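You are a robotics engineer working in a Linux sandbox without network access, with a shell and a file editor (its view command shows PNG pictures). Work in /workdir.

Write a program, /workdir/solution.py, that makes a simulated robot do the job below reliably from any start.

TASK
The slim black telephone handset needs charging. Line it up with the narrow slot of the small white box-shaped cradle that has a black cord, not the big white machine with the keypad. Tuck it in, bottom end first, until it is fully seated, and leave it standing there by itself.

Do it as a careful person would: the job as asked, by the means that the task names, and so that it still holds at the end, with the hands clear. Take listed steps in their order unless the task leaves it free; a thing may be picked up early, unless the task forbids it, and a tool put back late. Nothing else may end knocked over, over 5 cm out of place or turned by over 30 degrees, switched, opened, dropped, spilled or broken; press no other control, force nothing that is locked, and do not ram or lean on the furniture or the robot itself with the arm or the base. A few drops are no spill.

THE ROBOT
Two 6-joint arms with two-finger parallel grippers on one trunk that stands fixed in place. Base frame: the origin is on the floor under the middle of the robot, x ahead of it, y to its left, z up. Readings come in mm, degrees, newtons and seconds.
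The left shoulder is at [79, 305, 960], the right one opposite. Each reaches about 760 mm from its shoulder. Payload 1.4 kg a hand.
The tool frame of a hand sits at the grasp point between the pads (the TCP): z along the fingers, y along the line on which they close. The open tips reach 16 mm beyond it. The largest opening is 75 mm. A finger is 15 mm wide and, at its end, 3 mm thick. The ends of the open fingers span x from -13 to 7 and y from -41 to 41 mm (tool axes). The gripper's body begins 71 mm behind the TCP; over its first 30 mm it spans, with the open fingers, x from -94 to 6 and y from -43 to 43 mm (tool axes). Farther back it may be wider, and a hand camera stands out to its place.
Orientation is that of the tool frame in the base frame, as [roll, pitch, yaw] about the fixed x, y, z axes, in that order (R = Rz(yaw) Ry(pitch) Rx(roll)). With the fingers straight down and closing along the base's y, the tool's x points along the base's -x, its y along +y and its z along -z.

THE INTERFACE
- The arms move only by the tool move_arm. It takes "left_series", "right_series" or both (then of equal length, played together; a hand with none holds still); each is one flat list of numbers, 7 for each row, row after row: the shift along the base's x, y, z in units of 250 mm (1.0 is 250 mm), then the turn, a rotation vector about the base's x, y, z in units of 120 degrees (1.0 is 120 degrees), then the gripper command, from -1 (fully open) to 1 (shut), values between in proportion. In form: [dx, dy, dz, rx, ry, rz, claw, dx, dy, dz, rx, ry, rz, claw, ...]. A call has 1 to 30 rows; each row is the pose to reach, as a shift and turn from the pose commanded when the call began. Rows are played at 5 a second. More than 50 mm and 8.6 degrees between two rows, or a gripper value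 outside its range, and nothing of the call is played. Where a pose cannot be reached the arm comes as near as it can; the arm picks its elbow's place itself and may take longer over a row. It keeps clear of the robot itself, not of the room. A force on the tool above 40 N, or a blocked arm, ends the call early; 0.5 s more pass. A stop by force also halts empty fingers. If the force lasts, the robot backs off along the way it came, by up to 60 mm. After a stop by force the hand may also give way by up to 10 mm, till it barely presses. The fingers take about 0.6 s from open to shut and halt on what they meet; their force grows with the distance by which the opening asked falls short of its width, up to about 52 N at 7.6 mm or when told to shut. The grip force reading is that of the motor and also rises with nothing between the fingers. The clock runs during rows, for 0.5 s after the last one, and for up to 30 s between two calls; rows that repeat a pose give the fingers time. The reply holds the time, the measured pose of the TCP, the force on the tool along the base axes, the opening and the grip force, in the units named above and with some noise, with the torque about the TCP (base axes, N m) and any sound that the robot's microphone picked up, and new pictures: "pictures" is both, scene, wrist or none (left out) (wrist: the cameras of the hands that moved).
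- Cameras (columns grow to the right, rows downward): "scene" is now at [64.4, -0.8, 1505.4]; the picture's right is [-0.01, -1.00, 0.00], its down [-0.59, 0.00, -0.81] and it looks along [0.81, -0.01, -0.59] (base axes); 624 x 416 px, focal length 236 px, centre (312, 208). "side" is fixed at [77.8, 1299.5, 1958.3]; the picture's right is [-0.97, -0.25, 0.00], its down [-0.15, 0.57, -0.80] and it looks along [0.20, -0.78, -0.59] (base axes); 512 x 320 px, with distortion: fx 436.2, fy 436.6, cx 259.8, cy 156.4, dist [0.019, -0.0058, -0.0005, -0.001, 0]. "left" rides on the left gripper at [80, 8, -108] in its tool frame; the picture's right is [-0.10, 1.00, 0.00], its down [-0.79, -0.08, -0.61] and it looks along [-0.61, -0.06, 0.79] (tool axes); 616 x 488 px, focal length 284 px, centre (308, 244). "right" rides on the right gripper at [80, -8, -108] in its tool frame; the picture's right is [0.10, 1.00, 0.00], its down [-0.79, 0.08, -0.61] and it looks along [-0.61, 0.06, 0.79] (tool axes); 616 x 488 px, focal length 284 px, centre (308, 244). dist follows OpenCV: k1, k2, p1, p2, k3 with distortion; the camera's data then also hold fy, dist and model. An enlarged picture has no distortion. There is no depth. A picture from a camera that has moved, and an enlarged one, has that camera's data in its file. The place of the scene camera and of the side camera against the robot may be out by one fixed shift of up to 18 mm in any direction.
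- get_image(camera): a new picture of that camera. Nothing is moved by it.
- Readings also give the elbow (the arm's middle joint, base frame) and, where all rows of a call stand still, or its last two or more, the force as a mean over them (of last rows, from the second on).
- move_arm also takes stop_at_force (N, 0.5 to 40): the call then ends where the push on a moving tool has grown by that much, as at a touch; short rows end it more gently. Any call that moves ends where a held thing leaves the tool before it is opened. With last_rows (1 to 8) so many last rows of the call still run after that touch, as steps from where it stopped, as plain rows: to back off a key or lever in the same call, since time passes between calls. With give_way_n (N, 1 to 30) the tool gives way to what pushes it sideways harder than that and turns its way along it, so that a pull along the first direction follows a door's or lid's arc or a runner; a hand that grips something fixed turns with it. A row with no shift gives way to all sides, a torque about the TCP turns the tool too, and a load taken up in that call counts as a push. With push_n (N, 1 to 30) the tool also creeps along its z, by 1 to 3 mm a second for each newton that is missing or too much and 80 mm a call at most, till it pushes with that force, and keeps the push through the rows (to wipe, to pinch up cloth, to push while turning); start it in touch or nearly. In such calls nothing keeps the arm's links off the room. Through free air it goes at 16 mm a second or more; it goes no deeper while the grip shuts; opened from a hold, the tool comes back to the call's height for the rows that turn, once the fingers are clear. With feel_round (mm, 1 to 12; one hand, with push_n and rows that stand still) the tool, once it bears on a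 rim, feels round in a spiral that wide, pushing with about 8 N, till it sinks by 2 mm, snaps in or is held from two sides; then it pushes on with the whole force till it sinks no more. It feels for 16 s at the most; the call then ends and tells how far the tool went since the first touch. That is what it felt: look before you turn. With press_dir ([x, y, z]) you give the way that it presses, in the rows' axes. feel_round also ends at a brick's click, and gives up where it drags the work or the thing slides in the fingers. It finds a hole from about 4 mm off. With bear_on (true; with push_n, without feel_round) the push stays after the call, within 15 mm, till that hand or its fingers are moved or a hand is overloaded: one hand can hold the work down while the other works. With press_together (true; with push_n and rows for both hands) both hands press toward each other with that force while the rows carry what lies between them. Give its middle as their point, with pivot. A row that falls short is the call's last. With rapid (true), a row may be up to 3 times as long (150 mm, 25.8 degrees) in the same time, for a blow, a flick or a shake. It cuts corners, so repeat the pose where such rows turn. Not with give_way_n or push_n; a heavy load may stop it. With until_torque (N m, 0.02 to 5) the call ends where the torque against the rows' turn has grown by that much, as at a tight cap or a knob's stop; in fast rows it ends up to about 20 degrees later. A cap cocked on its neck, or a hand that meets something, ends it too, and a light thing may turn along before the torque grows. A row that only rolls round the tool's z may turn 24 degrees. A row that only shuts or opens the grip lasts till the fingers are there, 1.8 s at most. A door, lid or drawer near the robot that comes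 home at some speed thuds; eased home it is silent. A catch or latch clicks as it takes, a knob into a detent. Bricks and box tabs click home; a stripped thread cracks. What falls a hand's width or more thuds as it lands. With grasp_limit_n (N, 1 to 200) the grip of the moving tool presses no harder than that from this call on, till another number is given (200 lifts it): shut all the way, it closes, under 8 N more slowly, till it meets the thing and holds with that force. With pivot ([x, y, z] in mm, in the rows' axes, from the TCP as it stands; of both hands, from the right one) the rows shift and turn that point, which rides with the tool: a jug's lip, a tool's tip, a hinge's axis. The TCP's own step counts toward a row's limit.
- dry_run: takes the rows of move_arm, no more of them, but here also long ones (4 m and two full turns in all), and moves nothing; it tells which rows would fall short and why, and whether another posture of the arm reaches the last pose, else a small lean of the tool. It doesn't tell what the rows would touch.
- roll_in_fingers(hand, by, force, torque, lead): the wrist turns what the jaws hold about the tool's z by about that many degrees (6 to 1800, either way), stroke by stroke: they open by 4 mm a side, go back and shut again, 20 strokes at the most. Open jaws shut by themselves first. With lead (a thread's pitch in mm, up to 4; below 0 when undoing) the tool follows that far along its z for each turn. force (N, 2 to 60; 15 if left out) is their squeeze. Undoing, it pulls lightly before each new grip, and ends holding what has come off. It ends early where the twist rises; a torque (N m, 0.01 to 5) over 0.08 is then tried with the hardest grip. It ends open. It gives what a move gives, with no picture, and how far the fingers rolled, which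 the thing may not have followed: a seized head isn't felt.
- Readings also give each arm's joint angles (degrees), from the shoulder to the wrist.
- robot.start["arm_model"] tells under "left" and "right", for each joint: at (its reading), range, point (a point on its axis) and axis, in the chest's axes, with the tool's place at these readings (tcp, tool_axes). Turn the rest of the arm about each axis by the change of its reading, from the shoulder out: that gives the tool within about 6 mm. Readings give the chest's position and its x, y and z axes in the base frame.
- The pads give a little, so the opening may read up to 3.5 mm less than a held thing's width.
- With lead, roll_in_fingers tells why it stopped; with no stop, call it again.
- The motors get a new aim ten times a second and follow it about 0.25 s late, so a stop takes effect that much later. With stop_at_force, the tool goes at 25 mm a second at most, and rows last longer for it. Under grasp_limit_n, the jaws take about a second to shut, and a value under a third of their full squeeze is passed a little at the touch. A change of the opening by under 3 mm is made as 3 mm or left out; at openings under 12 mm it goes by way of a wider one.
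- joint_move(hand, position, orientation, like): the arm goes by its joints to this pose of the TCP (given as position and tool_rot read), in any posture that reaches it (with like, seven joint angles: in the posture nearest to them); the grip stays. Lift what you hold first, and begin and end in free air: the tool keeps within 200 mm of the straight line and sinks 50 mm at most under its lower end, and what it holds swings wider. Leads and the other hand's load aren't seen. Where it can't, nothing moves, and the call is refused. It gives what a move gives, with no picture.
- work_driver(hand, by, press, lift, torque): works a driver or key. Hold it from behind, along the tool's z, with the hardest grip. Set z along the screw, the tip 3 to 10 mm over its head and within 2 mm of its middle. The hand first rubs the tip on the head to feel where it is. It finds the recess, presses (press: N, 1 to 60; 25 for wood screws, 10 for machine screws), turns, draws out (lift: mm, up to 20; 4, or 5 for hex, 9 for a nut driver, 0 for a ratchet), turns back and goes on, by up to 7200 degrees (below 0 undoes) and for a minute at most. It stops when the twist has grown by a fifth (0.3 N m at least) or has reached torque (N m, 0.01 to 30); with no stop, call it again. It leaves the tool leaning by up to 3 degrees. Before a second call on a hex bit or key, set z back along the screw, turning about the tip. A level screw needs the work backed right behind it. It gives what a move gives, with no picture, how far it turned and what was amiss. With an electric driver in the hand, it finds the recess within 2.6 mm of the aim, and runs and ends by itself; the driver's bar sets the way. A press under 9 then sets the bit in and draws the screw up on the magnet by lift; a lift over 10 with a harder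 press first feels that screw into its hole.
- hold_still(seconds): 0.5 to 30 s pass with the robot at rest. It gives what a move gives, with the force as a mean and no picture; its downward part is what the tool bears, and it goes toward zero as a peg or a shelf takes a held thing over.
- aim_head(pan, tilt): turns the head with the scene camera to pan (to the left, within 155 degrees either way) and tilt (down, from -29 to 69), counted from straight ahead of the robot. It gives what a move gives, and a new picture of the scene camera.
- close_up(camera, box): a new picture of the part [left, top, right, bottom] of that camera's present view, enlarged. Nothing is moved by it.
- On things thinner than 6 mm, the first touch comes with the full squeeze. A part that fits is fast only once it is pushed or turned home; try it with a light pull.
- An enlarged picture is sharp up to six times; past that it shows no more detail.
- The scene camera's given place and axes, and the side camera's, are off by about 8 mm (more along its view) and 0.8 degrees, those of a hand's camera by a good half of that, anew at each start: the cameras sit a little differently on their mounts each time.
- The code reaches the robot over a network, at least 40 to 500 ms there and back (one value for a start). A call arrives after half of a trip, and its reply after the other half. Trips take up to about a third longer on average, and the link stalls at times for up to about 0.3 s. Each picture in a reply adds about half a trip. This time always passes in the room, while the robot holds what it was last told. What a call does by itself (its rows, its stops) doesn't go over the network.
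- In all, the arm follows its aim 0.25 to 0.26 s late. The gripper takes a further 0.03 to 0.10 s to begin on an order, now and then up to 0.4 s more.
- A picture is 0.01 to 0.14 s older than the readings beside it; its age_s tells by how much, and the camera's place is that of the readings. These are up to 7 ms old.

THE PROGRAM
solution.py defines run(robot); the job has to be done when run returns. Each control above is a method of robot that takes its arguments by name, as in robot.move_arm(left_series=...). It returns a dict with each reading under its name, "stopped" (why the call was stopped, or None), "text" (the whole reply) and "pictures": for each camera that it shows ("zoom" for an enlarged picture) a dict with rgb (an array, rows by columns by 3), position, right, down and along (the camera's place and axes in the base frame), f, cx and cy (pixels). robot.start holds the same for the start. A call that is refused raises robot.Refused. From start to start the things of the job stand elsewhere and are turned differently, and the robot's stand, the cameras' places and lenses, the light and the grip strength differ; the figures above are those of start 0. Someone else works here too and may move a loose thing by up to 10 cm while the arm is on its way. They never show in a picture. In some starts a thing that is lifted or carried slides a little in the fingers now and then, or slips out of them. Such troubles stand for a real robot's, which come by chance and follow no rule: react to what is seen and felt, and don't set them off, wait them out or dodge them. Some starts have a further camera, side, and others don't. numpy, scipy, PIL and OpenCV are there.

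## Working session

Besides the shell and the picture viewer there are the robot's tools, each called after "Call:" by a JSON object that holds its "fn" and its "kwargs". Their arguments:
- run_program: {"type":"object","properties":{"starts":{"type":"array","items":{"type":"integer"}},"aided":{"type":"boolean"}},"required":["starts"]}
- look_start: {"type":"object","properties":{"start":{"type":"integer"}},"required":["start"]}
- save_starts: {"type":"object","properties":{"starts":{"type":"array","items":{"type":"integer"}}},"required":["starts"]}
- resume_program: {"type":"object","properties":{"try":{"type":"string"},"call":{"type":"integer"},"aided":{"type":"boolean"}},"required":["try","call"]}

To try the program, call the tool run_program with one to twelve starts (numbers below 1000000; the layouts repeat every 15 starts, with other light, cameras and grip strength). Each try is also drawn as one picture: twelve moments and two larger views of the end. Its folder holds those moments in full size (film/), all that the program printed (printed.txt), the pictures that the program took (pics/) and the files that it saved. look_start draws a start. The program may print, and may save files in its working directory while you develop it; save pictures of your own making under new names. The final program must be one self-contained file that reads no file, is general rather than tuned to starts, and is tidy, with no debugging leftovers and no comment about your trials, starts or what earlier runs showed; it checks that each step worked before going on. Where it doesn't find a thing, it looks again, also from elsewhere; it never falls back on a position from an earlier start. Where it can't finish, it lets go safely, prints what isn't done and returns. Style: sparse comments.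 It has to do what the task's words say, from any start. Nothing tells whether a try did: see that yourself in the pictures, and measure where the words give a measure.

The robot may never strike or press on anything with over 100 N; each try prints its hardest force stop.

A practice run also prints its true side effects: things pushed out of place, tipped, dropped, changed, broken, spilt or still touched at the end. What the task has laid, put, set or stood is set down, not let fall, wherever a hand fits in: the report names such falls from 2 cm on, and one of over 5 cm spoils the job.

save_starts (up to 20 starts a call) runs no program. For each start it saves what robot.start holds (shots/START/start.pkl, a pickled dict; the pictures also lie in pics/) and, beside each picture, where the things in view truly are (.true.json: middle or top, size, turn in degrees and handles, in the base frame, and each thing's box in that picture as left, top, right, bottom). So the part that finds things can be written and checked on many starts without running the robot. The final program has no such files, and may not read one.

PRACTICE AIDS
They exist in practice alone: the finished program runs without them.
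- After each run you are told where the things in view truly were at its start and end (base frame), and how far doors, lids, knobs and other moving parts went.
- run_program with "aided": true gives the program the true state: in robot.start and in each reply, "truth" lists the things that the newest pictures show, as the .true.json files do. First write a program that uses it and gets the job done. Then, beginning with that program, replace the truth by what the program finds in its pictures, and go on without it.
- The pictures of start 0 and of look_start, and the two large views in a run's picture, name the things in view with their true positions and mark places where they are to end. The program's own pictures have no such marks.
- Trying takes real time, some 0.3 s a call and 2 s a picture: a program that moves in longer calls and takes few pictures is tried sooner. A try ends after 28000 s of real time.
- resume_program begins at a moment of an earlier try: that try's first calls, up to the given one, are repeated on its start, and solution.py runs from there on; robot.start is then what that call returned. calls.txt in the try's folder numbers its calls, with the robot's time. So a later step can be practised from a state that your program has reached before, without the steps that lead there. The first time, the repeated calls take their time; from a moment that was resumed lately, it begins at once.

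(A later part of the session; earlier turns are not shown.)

View /tmp/m.png

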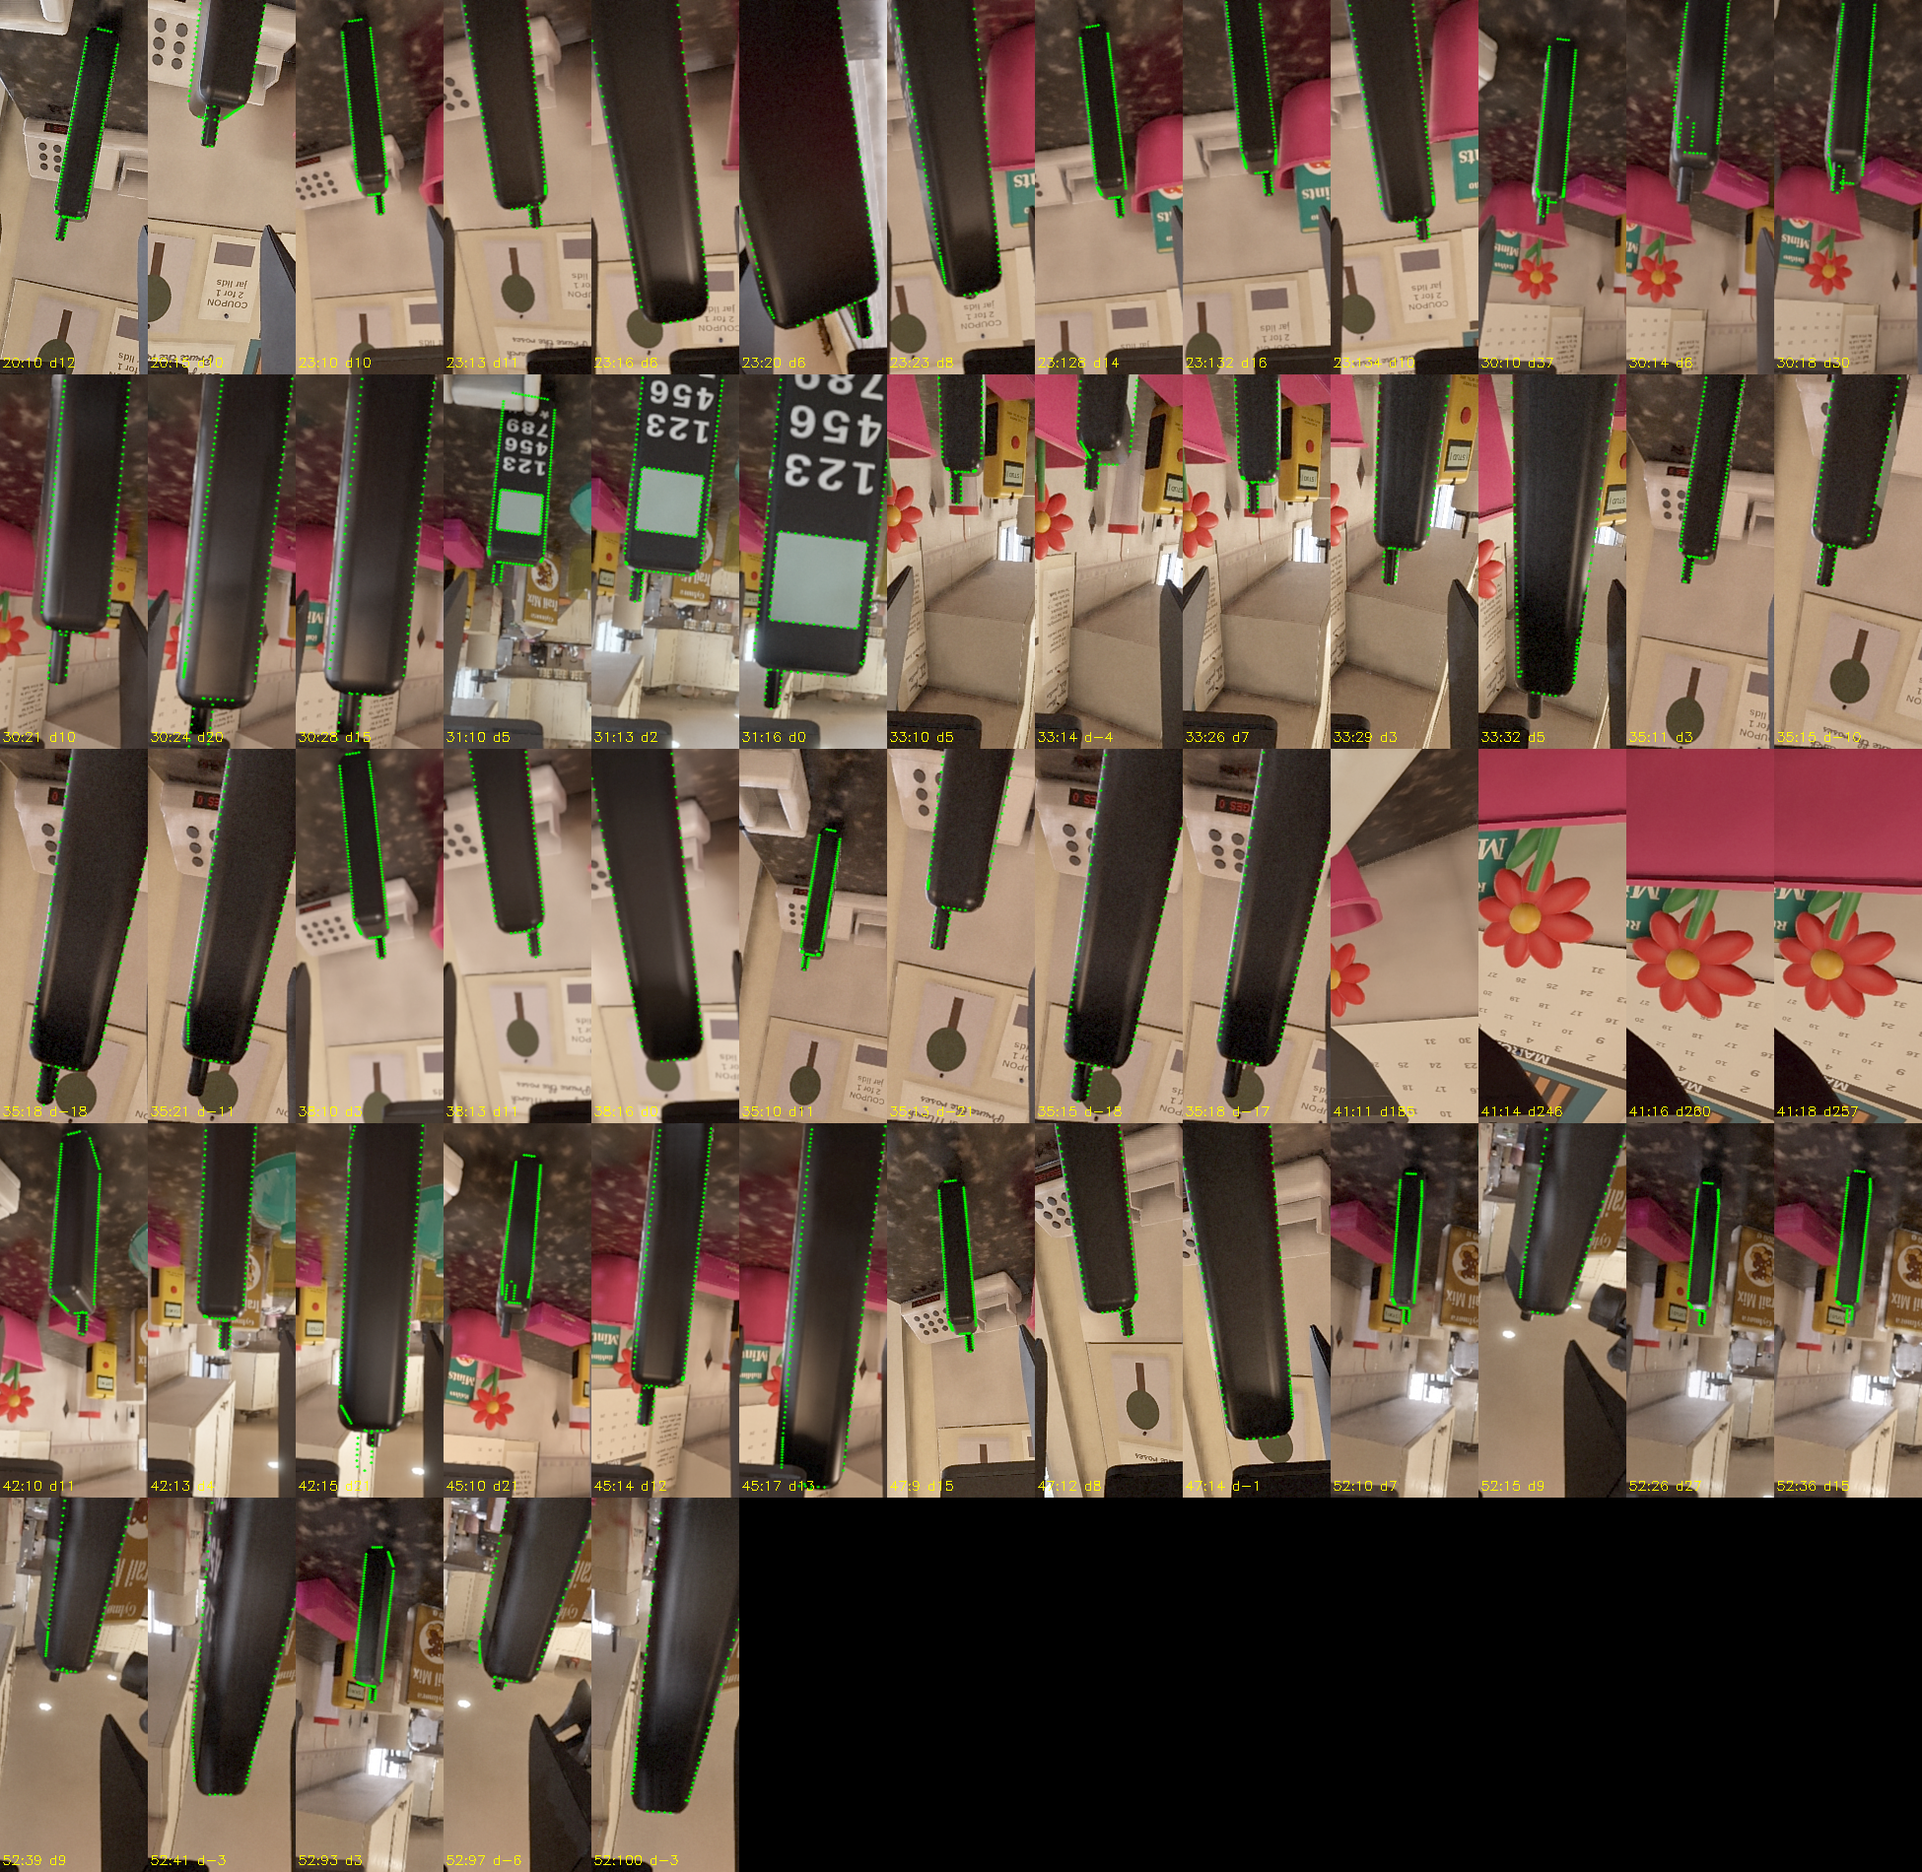

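```bash
cd /workdir && wc -l src/*.py && cat src/a_geom.py src/b_kin.py src/c_vision.py
```

```text
   98 src/a_geom.py
   49 src/b_kin.py
  222 src/c_vision.py
  116 src/d_arm.py
   63 src/e_eyes.py
  311 src/f_job.py
  859 total
"""Stand the black telephone handset in its small white charging cradle."""
import itertools

import cv2
import numpy as np
from numpy.linalg import inv, norm
from scipy import ndimage
from scipy.spatial.transform import Rotation

UP = np.array([0.0, 0.0, 1.0])
OPEN, SHUT = -1.0, 1.0
COUNTER = 915.0                            # height of the counter top
CLEAR = COUNTER + 235                      # a tool this high passes over all that stands there
RIM, FLOOR = 40.0, 12.0                    # of the slot, over the cradle's base
LIFT = 85.0
GRIP_POINT = np.array([0.0, 0.0, 130.0])   # over the handset's foot
LENS = np.array([80.0, 0.0, -108.0])       # a hand's camera, in the tool frame
PLAY = np.array([0.2, 0.65, 0.5, 0.65, 0.35, 0.3])   # degrees that friction holds each joint back
SURE = 0.75                                # share of an outline that must be seen to trust it
CELL = 60


def unit(v):
    v = np.asarray(v, float)
    return v / np.maximum(np.linalg.norm(v, axis=-1, keepdims=True), 1e-9)


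def turn(rotvec):
    return Rotation.from_rotvec(rotvec, degrees=True).as_matrix()


def rotvec(R):
    return Rotation.from_matrix(R).as_rotvec(degrees=True)


def pose(R, p):
    """4x4 poses from rotations and positions, broadcast over leading axes."""
    R, p = np.asarray(R, float), np.asarray(p, float)
    T = np.zeros(np.broadcast_shapes(R.shape[:-2], p.shape[:-1]) + (4, 4))
    T[..., :3, :3], T[..., :3, 3], T[..., 3, 3] = R, p, 1
    return T


def shifted(T, d):
    return pose(T[..., :3, :3], T[..., :3, 3] + d)


def apply(T, points):
    return points @ np.swapaxes(T[..., :3, :3], -1, -2) + T[..., None, :3, 3]


def at(T, point):
    return T[..., :3, :3] @ point + T[..., :3, 3]


def yawed(angle):
    return pose(turn(np.multiply.outer(angle, UP)), np.zeros(3))


def nudged(T, change, pivot):
    """T shifted by the first three values of change and turned about the pivot by the last three."""
    R = turn(change[..., 3:])
    return pose(R, pivot - R @ pivot + change[..., :3]) @ T


def tilt(T):
    return np.degrees(np.arccos(np.clip(T[2, 2], -1, 1)))


def offsets(A, B):
    """Shifts and rotation vectors that lead from the poses A to the poses B."""
    return B[..., :3, 3] - A[..., :3, 3], rotvec(B[..., :3, :3] @ np.swapaxes(A[..., :3, :3], -1, -2))


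def between(A, B, s):
    shift, twist = offsets(A, B)
    return pose(turn(np.outer(s, twist)) @ A[:3, :3], A[:3, 3] + np.outer(s, shift))


def pointing(azimuth, dip):
    """Tool rotation with level jaws and the fingers dipping below the horizon."""
    a, d = np.radians(azimuth), np.radians(dip)
    z = np.array([np.cos(a) * np.cos(d), np.sin(a) * np.cos(d), -np.sin(d)])
    y = np.array([-np.sin(a), np.cos(a), 0])
    return np.c_[np.cross(y, z), y, z]


def heading(v):
    return np.degrees(np.arctan2(v[1], v[0]))


def gap(points, a, b):
    """Distance of points from the segments a-b."""
    ab = b - a
    s = np.clip(((points - a) * ab).sum(-1) / np.maximum((ab * ab).sum(-1), 1e-9), 0, 1)
    return np.linalg.norm(points - a - s[..., None] * ab, axis=-1)


class Kinematics:
    def __init__(self, start, side):
        model = start["arm_model"][side]
        axes, origin = np.array(start["chest axes"]), np.array(start["chest position"])
        self.used = [i for i, a in enumerate(model["axis"]) if np.linalg.norm(a) > 0.5]
        self.zero = np.array(model["at"])[self.used]
        self.low, self.high = np.array(model["range"])[self.used].T + [(3, 3, 20, 3, 5, 3), (-3, -3, -5, -3, -5, -3)]
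        self.points = np.array(model["point"])[self.used] @ axes + origin
        self.axes = unit(np.array(model["axis"])[self.used] @ axes)
        self.tool = pose(turn(rotvec((np.array(model["tool_axes"]) @ axes).T)),
                         np.array(model["tcp"]) @ axes + origin)

    def forward(self, q):
        """Tool poses, joint points and joint axes for rows of joint angles."""
        T = np.tile(np.eye(4), (len(q), 1, 1))
        points, axes = [], []
        for i, (p, a) in enumerate(zip(self.points, self.axes)):
            points.append(T[:, :3, :3] @ p + T[:, :3, 3])
            axes.append(T[:, :3, :3] @ a)
            R = turn((q[:, i] - self.zero[i])[:, None] * a)
            T = T @ pose(R, p - R @ p)
        return T @ self.tool, np.stack(points, 1), np.stack(axes, 1)

    def solve(self, goals, seed=None):
        """Joint angles, and the degrees left to the nearest limit (below 0: out of reach)."""
        shape, goals = goals.shape[:-2], goals.reshape(-1, 4, 4)
        q = np.tile([0.0, 30, 90, 0, 90, 0], (len(goals), 1))
        q[:, 0] = self.axes[0, 2] * np.degrees(np.arctan2(*(goals[:, :2, 3] - self.points[0, :2]).T[::-1]))
        if seed is not None:
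            q[:] = seed
        miss, busy = np.zeros(len(goals)), np.arange(len(goals))
        for _ in range(25):
            T, points, axes = self.forward(q[busy])
            twist = np.radians(rotvec(goals[busy, :3, :3] @ T[:, :3, :3].transpose(0, 2, 1)))
            error = np.c_[goals[busy, :3, 3] - T[:, :3, 3], 200 * twist]
            miss[busy] = np.linalg.norm(error, axis=1)
            J = np.concatenate([np.cross(axes, T[:, None, :3, 3] - points), 200 * axes], 2)
            push = (J @ error[..., None])[..., 0]
            J[(q[busy] <= self.low) & (push < 0) | (q[busy] >= self.high) & (push > 0)] = 0
            step = np.degrees(np.linalg.solve(J @ J.transpose(0, 2, 1) + 150 * np.eye(6), J @ error[..., None]))[..., 0]
            step *= np.minimum(1, 25 / np.maximum(np.abs(step).max(1, keepdims=True), 1e-9))
            q[busy] = np.clip(q[busy] + step, self.low, self.high)
            busy = busy[miss[busy] > 0.2]
            if not len(busy):
                break
        room = np.minimum(q - self.low, self.high - q).min(1)
        return q.reshape(shape + (6,)), np.where(miss < 2, room, -miss).reshape(shape)




def smooth(image, sigma):
    return cv2.GaussianBlur(image, (0, 0), sigma)


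def black(rgb):
    return np.clip((75 - rgb.max(-1)) / 35, 0, 1)


def white(rgb):
    low, high = rgb.min(-1), rgb.max(-1)
    return np.clip((low - 35) / 25, 0, 1) * np.clip((low / (high + 1) - 0.35) / 0.15, 0, 1)


class View:
    """A picture with its camera, and its edges at any scale."""

    def __init__(self, picture):
        axes = np.array([picture[k] for k in ("right", "down", "along")], float).T
        self.T = pose(turn(rotvec(axes)), picture["position"])
        self.f, self.centre = picture["f"], np.array([picture["cx"], picture["cy"]])
        self.rgb = np.asarray(picture["rgb"], np.float32)
        self.size = np.array(self.rgb.shape[1::-1])
        self.fields = {}

    @property
    def eye(self):
        return self.T[:3, 3]

    def project(self, points):
        d = (points - self.eye) @ self.T[:3, :3]
        return self.centre + self.f * d[..., :2] / np.maximum(d[..., 2:], 1.0)

    def scale(self, point):
        return self.f / max((point - self.eye) @ self.T[:3, 2], 50.0)

    def inside(self, uv):
        return ((uv > 2) & (uv < self.size - 2)).all(-1)

    def sample(self, image, uv):
        flat = np.asarray(uv, np.float32).reshape(-1, 2) - 0.5
        grid = np.pad(flat, ((0, -len(flat) % 512), (0, 0))).reshape(-1, 512, 2)
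        values = cv2.remap(image, grid, None, cv2.INTER_LINEAR)
        return values.reshape((-1,) + image.shape[2:])[:len(flat)].reshape(uv.shape[:-1] + image.shape[2:])

    def edges(self, blur):
        """Signed brightness steps and the doubled direction of colour edges, faint and strong alike."""
        blur = 2 ** (round(3 * np.log2(max(blur, 0.8))) / 3)
        if blur not in self.fields:
            tone = np.log(smooth(self.rgb, 0.6) + 10)
            step = np.dstack(np.gradient(smooth(tone.mean(2), blur))[::-1]) * blur
            step /= smooth(np.linalg.norm(step, axis=2), 2 * blur)[..., None] + 0.02
            fine = max(0.4 * blur, 0.5)
            gy, gx = np.gradient(smooth(tone, fine) * fine, axis=(0, 1))
            line = np.dstack([(gx * gx - gy * gy).mean(2), (2 * gx * gy).mean(2)])
            power = (gx * gx + gy * gy).mean(2) + 0.012 ** 2
            line /= np.sqrt(power * smooth(power, 3 * fine))[..., None]
            self.fields[blur] = np.dstack([step, smooth(line, 0.7 * blur)]).astype(np.float32)
        return self.fields[blur]

    def agreement(self, uv, normals, shade, blur):
        """How well the picture's edges at uv run across the normals."""
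        nx, ny = np.moveaxis(unit(normals @ self.T[:3, :2]).astype(np.float32), -1, 0)
        gx, gy, c, s = np.moveaxis(self.sample(self.edges(blur), uv), -1, 0)
        step = -shade * (gx * nx + gy * ny) - np.abs(shade * (gx * ny - gy * nx))
        match = 0.35 * np.maximum(step, -0.2) + c * (nx * nx - ny * ny) + s * (2 * nx * ny)
        return np.where(shade > 0, np.minimum(match, step), match)

    def uncovered(self, blockers):
        mask = np.ones(self.rgb.shape[:2], np.float32)
        for shape, T, margin in blockers:
            for corners in apply(T, shape.corners(margin)):
                if ((corners - self.eye) @ self.T[:3, 2]).min() > 5:
                    cv2.fillConvexPoly(mask, cv2.convexHull(self.project(corners).astype(np.int32)), 0)
        return mask


class Shape:
    """Rounded boxes, each with centre, size, radius and shade (-1: darker than its surround)."""

    def __init__(self, *boxes, colour=None):
        self.boxes = [(np.array(c, float), np.array(s) / 2 - r, r, shade) for c, s, r, shade in boxes]
        self.colour = colour
        corners = self.corners().reshape(-1, 3)
        self.middle = (corners.min(0) + corners.max(0)) / 2
        self.radius = np.linalg.norm(corners - self.middle, axis=1).max()
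        self.coarse = np.ptp(corners, axis=0).min() / 10

    def corners(self, margin=0.0):
        signs = np.array(list(itertools.product((-1, 1), repeat=3)))
        return np.array([centre + signs * (half + radius + margin) for centre, half, radius, _ in self.boxes])

    def outline(self, T, eye, spacing):
        """Silhouette points for each of the poses T, with outward normals, lengths as seen and shades."""
        local_eye = ((eye - T[:, :3, 3])[:, None] @ T[:, :3, :3])[:, 0]
        parts = []
        for (centre, half, radius, shade), k, side in itertools.product(self.boxes, range(3), (1, -1)):
            if not half[k]:
                continue
            across, count = [(k + 1) % 3, (k + 2) % 3], int(np.ceil(2 * half[k] / spacing))
            corner = 0
            for _ in range(3):
                v = (local_eye - centre)[:, across] - corner
                length = np.maximum(np.linalg.norm(v, axis=1, keepdims=True), radius + 1)
                n = unit(radius * v + side * np.sqrt(length ** 2 - radius ** 2) * v[:, ::-1] * [-1, 1])
                corner = np.sign(n) * half[across]
            part = np.zeros((len(T), count, 8), np.float32)
            part[..., across], part[..., np.add(across, 3)] = (corner + radius * n)[:, None], n[:, None]
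            part[..., k] = ((np.arange(count) + 0.5) / count * 2 - 1) * half[k]
            part[..., :3] += centre
            sight = unit(local_eye - centre)
            weight = np.sqrt(50 * (1 - sight[:, k] ** 2) * (2 * half[k] + radius)) / count
            if not half.all():
                flat = np.argmin(half)
                weight *= np.clip(6 * sight[:, flat] * np.sign(centre[flat]) - 0.5, 0, 1)
            part[..., 6], part[..., 7] = weight[:, None], shade
            parts.append(part)
        parts = np.concatenate(parts, 1)
        normals = parts[..., 3:6] @ T[:, :3, :3].transpose(0, 2, 1)
        return apply(T, parts[..., :3]), normals, parts[..., 6], parts[..., 7]

    def hides(self, T, eye, points, margin):
        """Which of the points lie behind this thing."""
        R = T[:3, :3]
        origin, rays = (eye - T[:3, 3]) @ R, (points - eye) @ R + 1e-9
        hidden = np.zeros(points.shape[:-1], bool)
        for centre, half, radius, _ in self.boxes:
            reach = half + radius + margin
            a, b = (centre - reach - origin) / rays, (centre + reach - origin) / rays
            near, far = np.minimum(a, b).max(-1), np.maximum(a, b).min(-1)
            hidden |= (near < far) & (near < 1) & (far > 0) & (reach.min() > 0)
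        return hidden

    def seen(self, view, T, blockers, spacing):
        points = self.outline(T[None], view.eye, spacing)[0][0]
        visible = view.inside(view.project(points))
        for other, place, margin in [(self, T, -0.3 * self.boxes[0][2] - 0.5), *blockers]:
            visible &= ~other.hides(place, view.eye, points, margin)
        return visible

    def match(self, view, T, blur, spacing):
        """Agreement and weight of each outline point for the poses T; blur and spacing in mm."""
        points, normals, weight, shade = self.outline(T, view.eye, spacing)
        scale = view.scale(at(T[0], self.middle))
        return view.agreement(view.project(points), normals, shade, blur * scale), weight

    def support(self, view, T, blockers=()):
        """The share of the outline that lies on edges of the picture; low if little of it is in sight."""
        match, weight = self.match(view, T[None], 0.8, 3)
        weight = weight[0] * self.seen(view, T, blockers, 3)
        found = np.clip(ndimage.uniform_filter1d(match[0], 3) / 0.5, 0, 1)
        return float(found @ weight / max(weight.sum(), 150))

    def tint(self, view, T, blockers=()):
        """The share of the thing that has the right colour."""
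        points, normals, weight, _ = self.outline(T[None], view.eye, 3)
        weight = weight[0] * self.seen(view, T, blockers, 3)
        rgb = view.sample(view.rgb, view.project(points - 3 * normals)[0])
        return float(self.colour(rgb) @ weight / (weight.sum() + 1))

    def scan(self, view, stances, cells, blockers):
        """The best of the stances within each cell of the counter, as (score, pose)."""
        steps = np.arange(-CELL / 2, CELL / 2 + 1, 5)
        spots = np.array(list(itertools.product(steps, steps, [0])))
        layers = np.dstack([view.uncovered(blockers), self.colour(view.rgb)])
        for cell in cells:
            T = shifted(stances, cell)
            middle = at(T[0], self.middle)
            if not view.inside(view.project(middle)):
                continue
            points, normals, weight, shade = self.outline(T, view.eye, 10)
            shift = (view.project(middle + spots) - view.project(middle))[:, None, None]
            match = view.agreement(view.project(points) + shift, normals, shade, self.coarse * view.scale(middle))
            free, colour = np.moveaxis(view.sample(layers, view.project(points - 5 * normals) + shift), -1, 0)
            weight = weight * free
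            length = np.maximum(weight.sum(-1), 150)
            tint = np.minimum((colour * weight).sum(-1) / length / 0.65, 1)
            score = (np.minimum(match, 1) * weight).sum(-1) / np.sqrt(length) * tint ** 2
            i, k = np.unravel_index(np.argmax(score), score.shape)
            yield score[i, k], shifted(T[k], spots[i])

    def fit(self, views, starts, spread, blurs, blockers=(), pivot=None, first=1000):
        """The pose near one of the starts whose outline lies best on the edges of all views.

        spread: about how far it may shift along and across the line of sight (mm), lean and turn (degrees).
        """
        rng, results = np.random.default_rng(0), []
        depth, shift, lean, yaw = spread
        for start in starts:
            centre = at(start, self.middle if pivot is None else pivot)
            sight = np.r_[unit(centre - views[0].eye), 0, 0, 0]
            scale = np.diag([shift] * 3 + [lean, lean, yaw]) + (depth - shift) * np.outer(sight, sight)
            best, cloud = np.zeros(6), rng.normal(size=(first, 6))
            for blur in blurs:
                spacing = float(np.clip(4 * blur, 3.5, 8))
                masks = [self.seen(v, nudged(start, best @ scale, centre), blockers, spacing) for v in views]
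                for _ in range(5):
                    cloud = np.clip(np.r_[best[None], cloud], -3, 3)
                    T = nudged(start, cloud @ scale, centre)
                    score = -2.0 * (cloud ** 2).sum(1)
                    for view, mask in zip(views, masks):
                        match, weight = self.match(view, T, blur, spacing)
                        usual = np.percentile((match * weight) @ mask / (weight @ mask + 1), 95)
                        score += ((match - 0.8 * usual) * weight) @ mask
                    elite = cloud[np.argsort(-score)[:24]]
                    best = elite[0]
                    cloud = best + rng.normal(size=(180, 24)) @ (elite - best) * 0.235
            results.append(nudged(start, elite[:8].mean(0) @ scale, centre))
        return max(results, key=lambda T: sum(self.support(view, T, blockers) for view in views))


HANDSET = Shape(((0, 0, 80), (48.5, 26.5, 157), 6.5, -1), ((15, 4.5, 170), (7, 7, 20), 2.5, -1),
                ((0, -13.2, 118), (37.5, 0, 36.5), 0, 1), colour=black)
CRADLE = Shape(((0, 0, 5.5), (80, 68, 11), 4, 0),
               *[((s * 34.5, 0, 25.5), (11, 68, 29), 4, 0) for s in (1, -1)],
               *[((0, s * 26.5, 25.5), (58, 15, 29), 4, 0) for s in (1, -1)], colour=white)
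CRADLE_HULL = Shape(((0, 0, 20), (80, 68, 40), 4, 0), ((0, 0, 39), (60, 40, 0), 0, 0), colour=white)
PALM = Shape(((-44, 0, -86), (100, 86, 30), 0, 0), ((-44, 0, -140), (64, 64, 80), 0, 0))
HAND = Shape(((-8, 0, -27), (32, 50, 86), 0, 0), ((-44, 0, -86), (100, 86, 30), 0, 0),
             ((-44, 0, -140), (64, 64, 80), 0, 0), ((45, 0, -112), (90, 30, 20), 0, 0))
STANDING, CRADLE_TURNS = yawed(np.arange(0, 360, 20)), yawed(np.arange(0, 180, 15))
```

```bash
cd /workdir && cat src/d_arm.py src/e_eyes.py
```

```text
class Setback(Exception):
    """A step didn't work; the job starts over from a fresh look."""


class Arm:
    def __init__(self, job, side):
        self.job, self.side, self.claw = job, side, OPEN
        self.sign = 1 if side == "left" else -1
        self.kinematics = Kinematics(job.state, side)
        self.rest = pose(pointing(0, 40), (340, 380 * self.sign, 1200))
        self.parked = self.raised = False
        self.play, self.way = PLAY, np.zeros(6)

    def reading(self, name):
        return self.job.state[f"{self.side}_{name}"]

    @property
    def pose(self):
        R = Rotation.from_euler("xyz", self.reading("tool_rot"), degrees=True).as_matrix()
        return pose(R, self.reading("position"))

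    @property
    def joints(self):
        return np.array(self.reading("joint angles"))[self.kinematics.used]

    @property
    def holding(self):
        return self.claw == SHUT and self.reading("grip_width") > 15

    def room(self, goals):
        return self.kinematics.solve(goals)[1]

    def skeleton(self, tools):
        """Points along the arm and hand for each of the tool poses."""
        joints = self.kinematics.forward(self.kinematics.solve(tools)[0])[1]
        chain = np.concatenate([joints[:, 1:5], apply(tools, np.array([(-44, 0, -86), (0, 0, 0), LENS]))], 1)
        return np.concatenate([chain[:, :-1] + s * np.diff(chain, axis=1) for s in (0.25, 0.5, 0.75, 1)], 1)

    def path(self, goal):
        """Joint angles along the line to the goal, as near to it as the joints allow."""
        origin = self.kinematics.forward(self.joints[None])[0]
        line = origin @ inv(self.pose) @ between(self.pose, goal, np.linspace(0, 1, 9)[1:])
        return np.r_[self.joints[None], self.kinematics.solve(line, self.joints)[0]]

    def move(self, goal, speed=100, wait=0):
        """Ease to the goal, with a lead for the friction of each joint that turns back."""
        path, held = self.path(goal), self.holding
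        way = np.where(np.ptp(path, axis=0) > 0.4 * self.play, np.sign(path[-1] - path[-2]), self.way)
        tools = self.kinematics.forward(path)[0]
        shift, twist = offsets(tools[:-1], tools[1:])
        steps = np.max([norm(shift, axis=1), 6 * norm(twist, axis=1), 3 * abs(np.diff(path, axis=0)).max(1)], axis=0)
        length = np.r_[0, np.cumsum(steps + 1e-3)]
        count = int(np.clip(np.ceil(5 * length[-1] / speed), 2, 30 - wait))
        progress = np.r_[0.5 - 0.5 * np.cos(np.pi * np.arange(1, count + 1) / count), np.ones(wait)]
        angles = np.array([np.interp(progress * length[-1], length, joint) for joint in path.T]).T
        lead = np.outer(progress, self.play * (way - self.way))
        shift, twist = offsets(tools[0], self.kinematics.forward(angles + lead)[0])
        reply = self.send(np.c_[shift / 250, twist / 120, np.full(len(shift), self.claw)])
        short = np.clip(path[-1] - self.joints, -1, 1)
        self.play, self.way = np.clip(self.play + 0.08 * short * (way - self.way), 0.6 * PLAY, 2.2 * PLAY), way
        self.parked = False
        note('move', self.side, (self.pose - tools[-1])[:3, 3] - (goal - tools[-1])[:3, 3], norm(tools[-1][:3, 3] - goal[:3, 3]), self.joints, self.play * 10)
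        if held and not self.holding:
            raise Setback("the handset slipped out of the fingers")
        if reply["stopped"]:
            raise Setback(f"the {self.side} arm stopped: {reply['stopped']}")

    def send(self, rows):
        reply = self.job.robot.move_arm(**{f"{self.side}_series": np.ravel(rows).tolist()})
        self.job.state.update(reply)
        return reply

    def settle(self, goal, tolerance, speed=60, tries=3):
        for _ in range(tries):
            self.move(goal, speed)
            if norm(goal[:3, 3] - self.pose[:3, 3]) < tolerance:
                break

    def lower(self, goal):
        """Sink toward the goal in short steps, till it is reached or something bears the hand."""
        pressed = 0.0
        while pressed < 9 and self.pose[2, 3] > goal[2, 3] + 2:
            height = self.pose[2, 3] - goal[2, 3]
            self.move(shifted(goal, (height - 6) * UP), 30)
            sunk = height - self.pose[2, 3] + goal[2, 3]
            pressed = pressed + 6 - sunk if sunk < 3 else 0.0

    def set_claw(self, claw):
        self.claw = claw
        self.send([[0.0] * 6 + [claw]] * 5)

    def rise(self):
        """Get above everything on the counter."""
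        if not self.raised:
            if self.pose[2, 3] < 990:
                self.move(shifted(self.pose, (1000 - self.pose[2, 3]) * UP))
            x, y, _ = self.pose[:3, 3]
            self.move(pose(self.rest[:3, :3], (max(x, 330), y, self.rest[2, 3])), 150)
            self.raised = True
        elif self.pose[2, 3] < CLEAR - 15:
            self.move(shifted(self.pose, (CLEAR - self.pose[2, 3]) * UP))

    def travel(self, goal):
        self.rise()
        high = shifted(goal, max(CLEAR + 20 - goal[2, 3], 0) * UP)
        if norm(high[:2, 3] - self.pose[:2, 3]) > 40:
            self.move(high, 150)
        self.move(goal, wait=2)

    def park(self):
        if self.raised and not self.parked:
            self.rise()
            self.move(self.rest, 150)
            self.parked = True


class Camera:
    def __init__(self, robot, name):
        self.robot, self.name = robot, name
        self.view = None

    def look(self):
        self.view = View(self.robot.get_image(camera=self.name)["pictures"][self.name])
        return self.view

    def zoom(self, centre, radius):
        """An enlarged view of a ball about the centre."""
        size = self.view.size
        uv = self.view.project(centre + radius * np.r_[np.eye(3), -np.eye(3)] @ self.view.T[:3, :3].T)
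        low, high = np.clip(uv.min(0), 0, size), np.clip(uv.max(0), 0, size)
        span = size * np.clip(((high - low) / size).max(), 1 / 6, 0.98)
        corner = np.clip((low + high - span) / 2, 0, size - span)
        box = [int(v) for v in np.r_[corner, corner + span]]
        return View(self.robot.close_up(camera=self.name, box=box)["pictures"]["zoom"])

    def locate(self, shape, views, stances, cells, blockers=()):
        """Scan the views for the thing, and return the likely pose that a close look confirms best."""
        hull, mistakable = (CRADLE_HULL, (0, 90)) if shape is CRADLE else (shape, (0,))
        depth, lean = (8, 0.6) if self.name == "scene" else (25, 3)
        found = [(score, T, view) for view in views for score, T in hull.scan(view, stances, cells, blockers)]
        likely = []
        for (_, T, view), angle in itertools.product(sorted(found, key=lambda item: -item[0])[:6], mistakable):
            T = hull.fit([view], [T @ yawed(angle)], (depth, 5, lean, 6), (hull.coarse, 2, 1.1), blockers, first=600)
            likely.append((shape.support(view, T, blockers) * min(shape.tint(view, T, blockers), 0.6), T))
        tried = []
        for _, T in sorted(likely, key=lambda item: -item[0]):
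            if all(norm(T[:3, 3] - other[:3, 3]) > 15 for _, other in tried):
                view = self.zoom(at(T, shape.middle), shape.radius + 25)
                starts = [T, T @ yawed(180)] * 2 if shape is HANDSET else [T, T]
                T = shape.fit([view], starts, (0.6 * depth, 5, lean, 7), (2, 1, 0.6), blockers)
                tried.append((shape.support(view, T, blockers) * (shape.tint(view, T, blockers) > 0.5), T))
                note('locate', self.name, shape is HANDSET, T, shape.support(view, T, blockers), shape.tint(view, T, blockers))
                if tried[-1][0] > 0.9 or len(tried) == 3:
                    break
        support, T = max(tried, key=lambda item: item[0], default=(0, None))
        return T if support > SURE else None

    def grounded(self, T, height):
        """The pose moved along the line of sight to the given height."""
        sight = T[:3, 3] - self.view.eye
        return shifted(T, sight * (height - T[2, 3]) / sight[2])


def turned_like(T, angles):
    return pose(T[:3, :3], np.zeros(3)) @ yawed(np.array(angles))


def cells_about(point, reach, heights=(-30, 0, 30)):
    steps = np.arange(-reach, reach + 1, CELL)
    return np.r_[point[:2], COUNTER] + np.array(list(itertools.product(steps, steps, heights)))


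class Station:
    """A pose of the free hand, and where its camera last saw the cradle from there."""

    def __init__(self, tool):
        self.tool, self.cradle = tool, None
```

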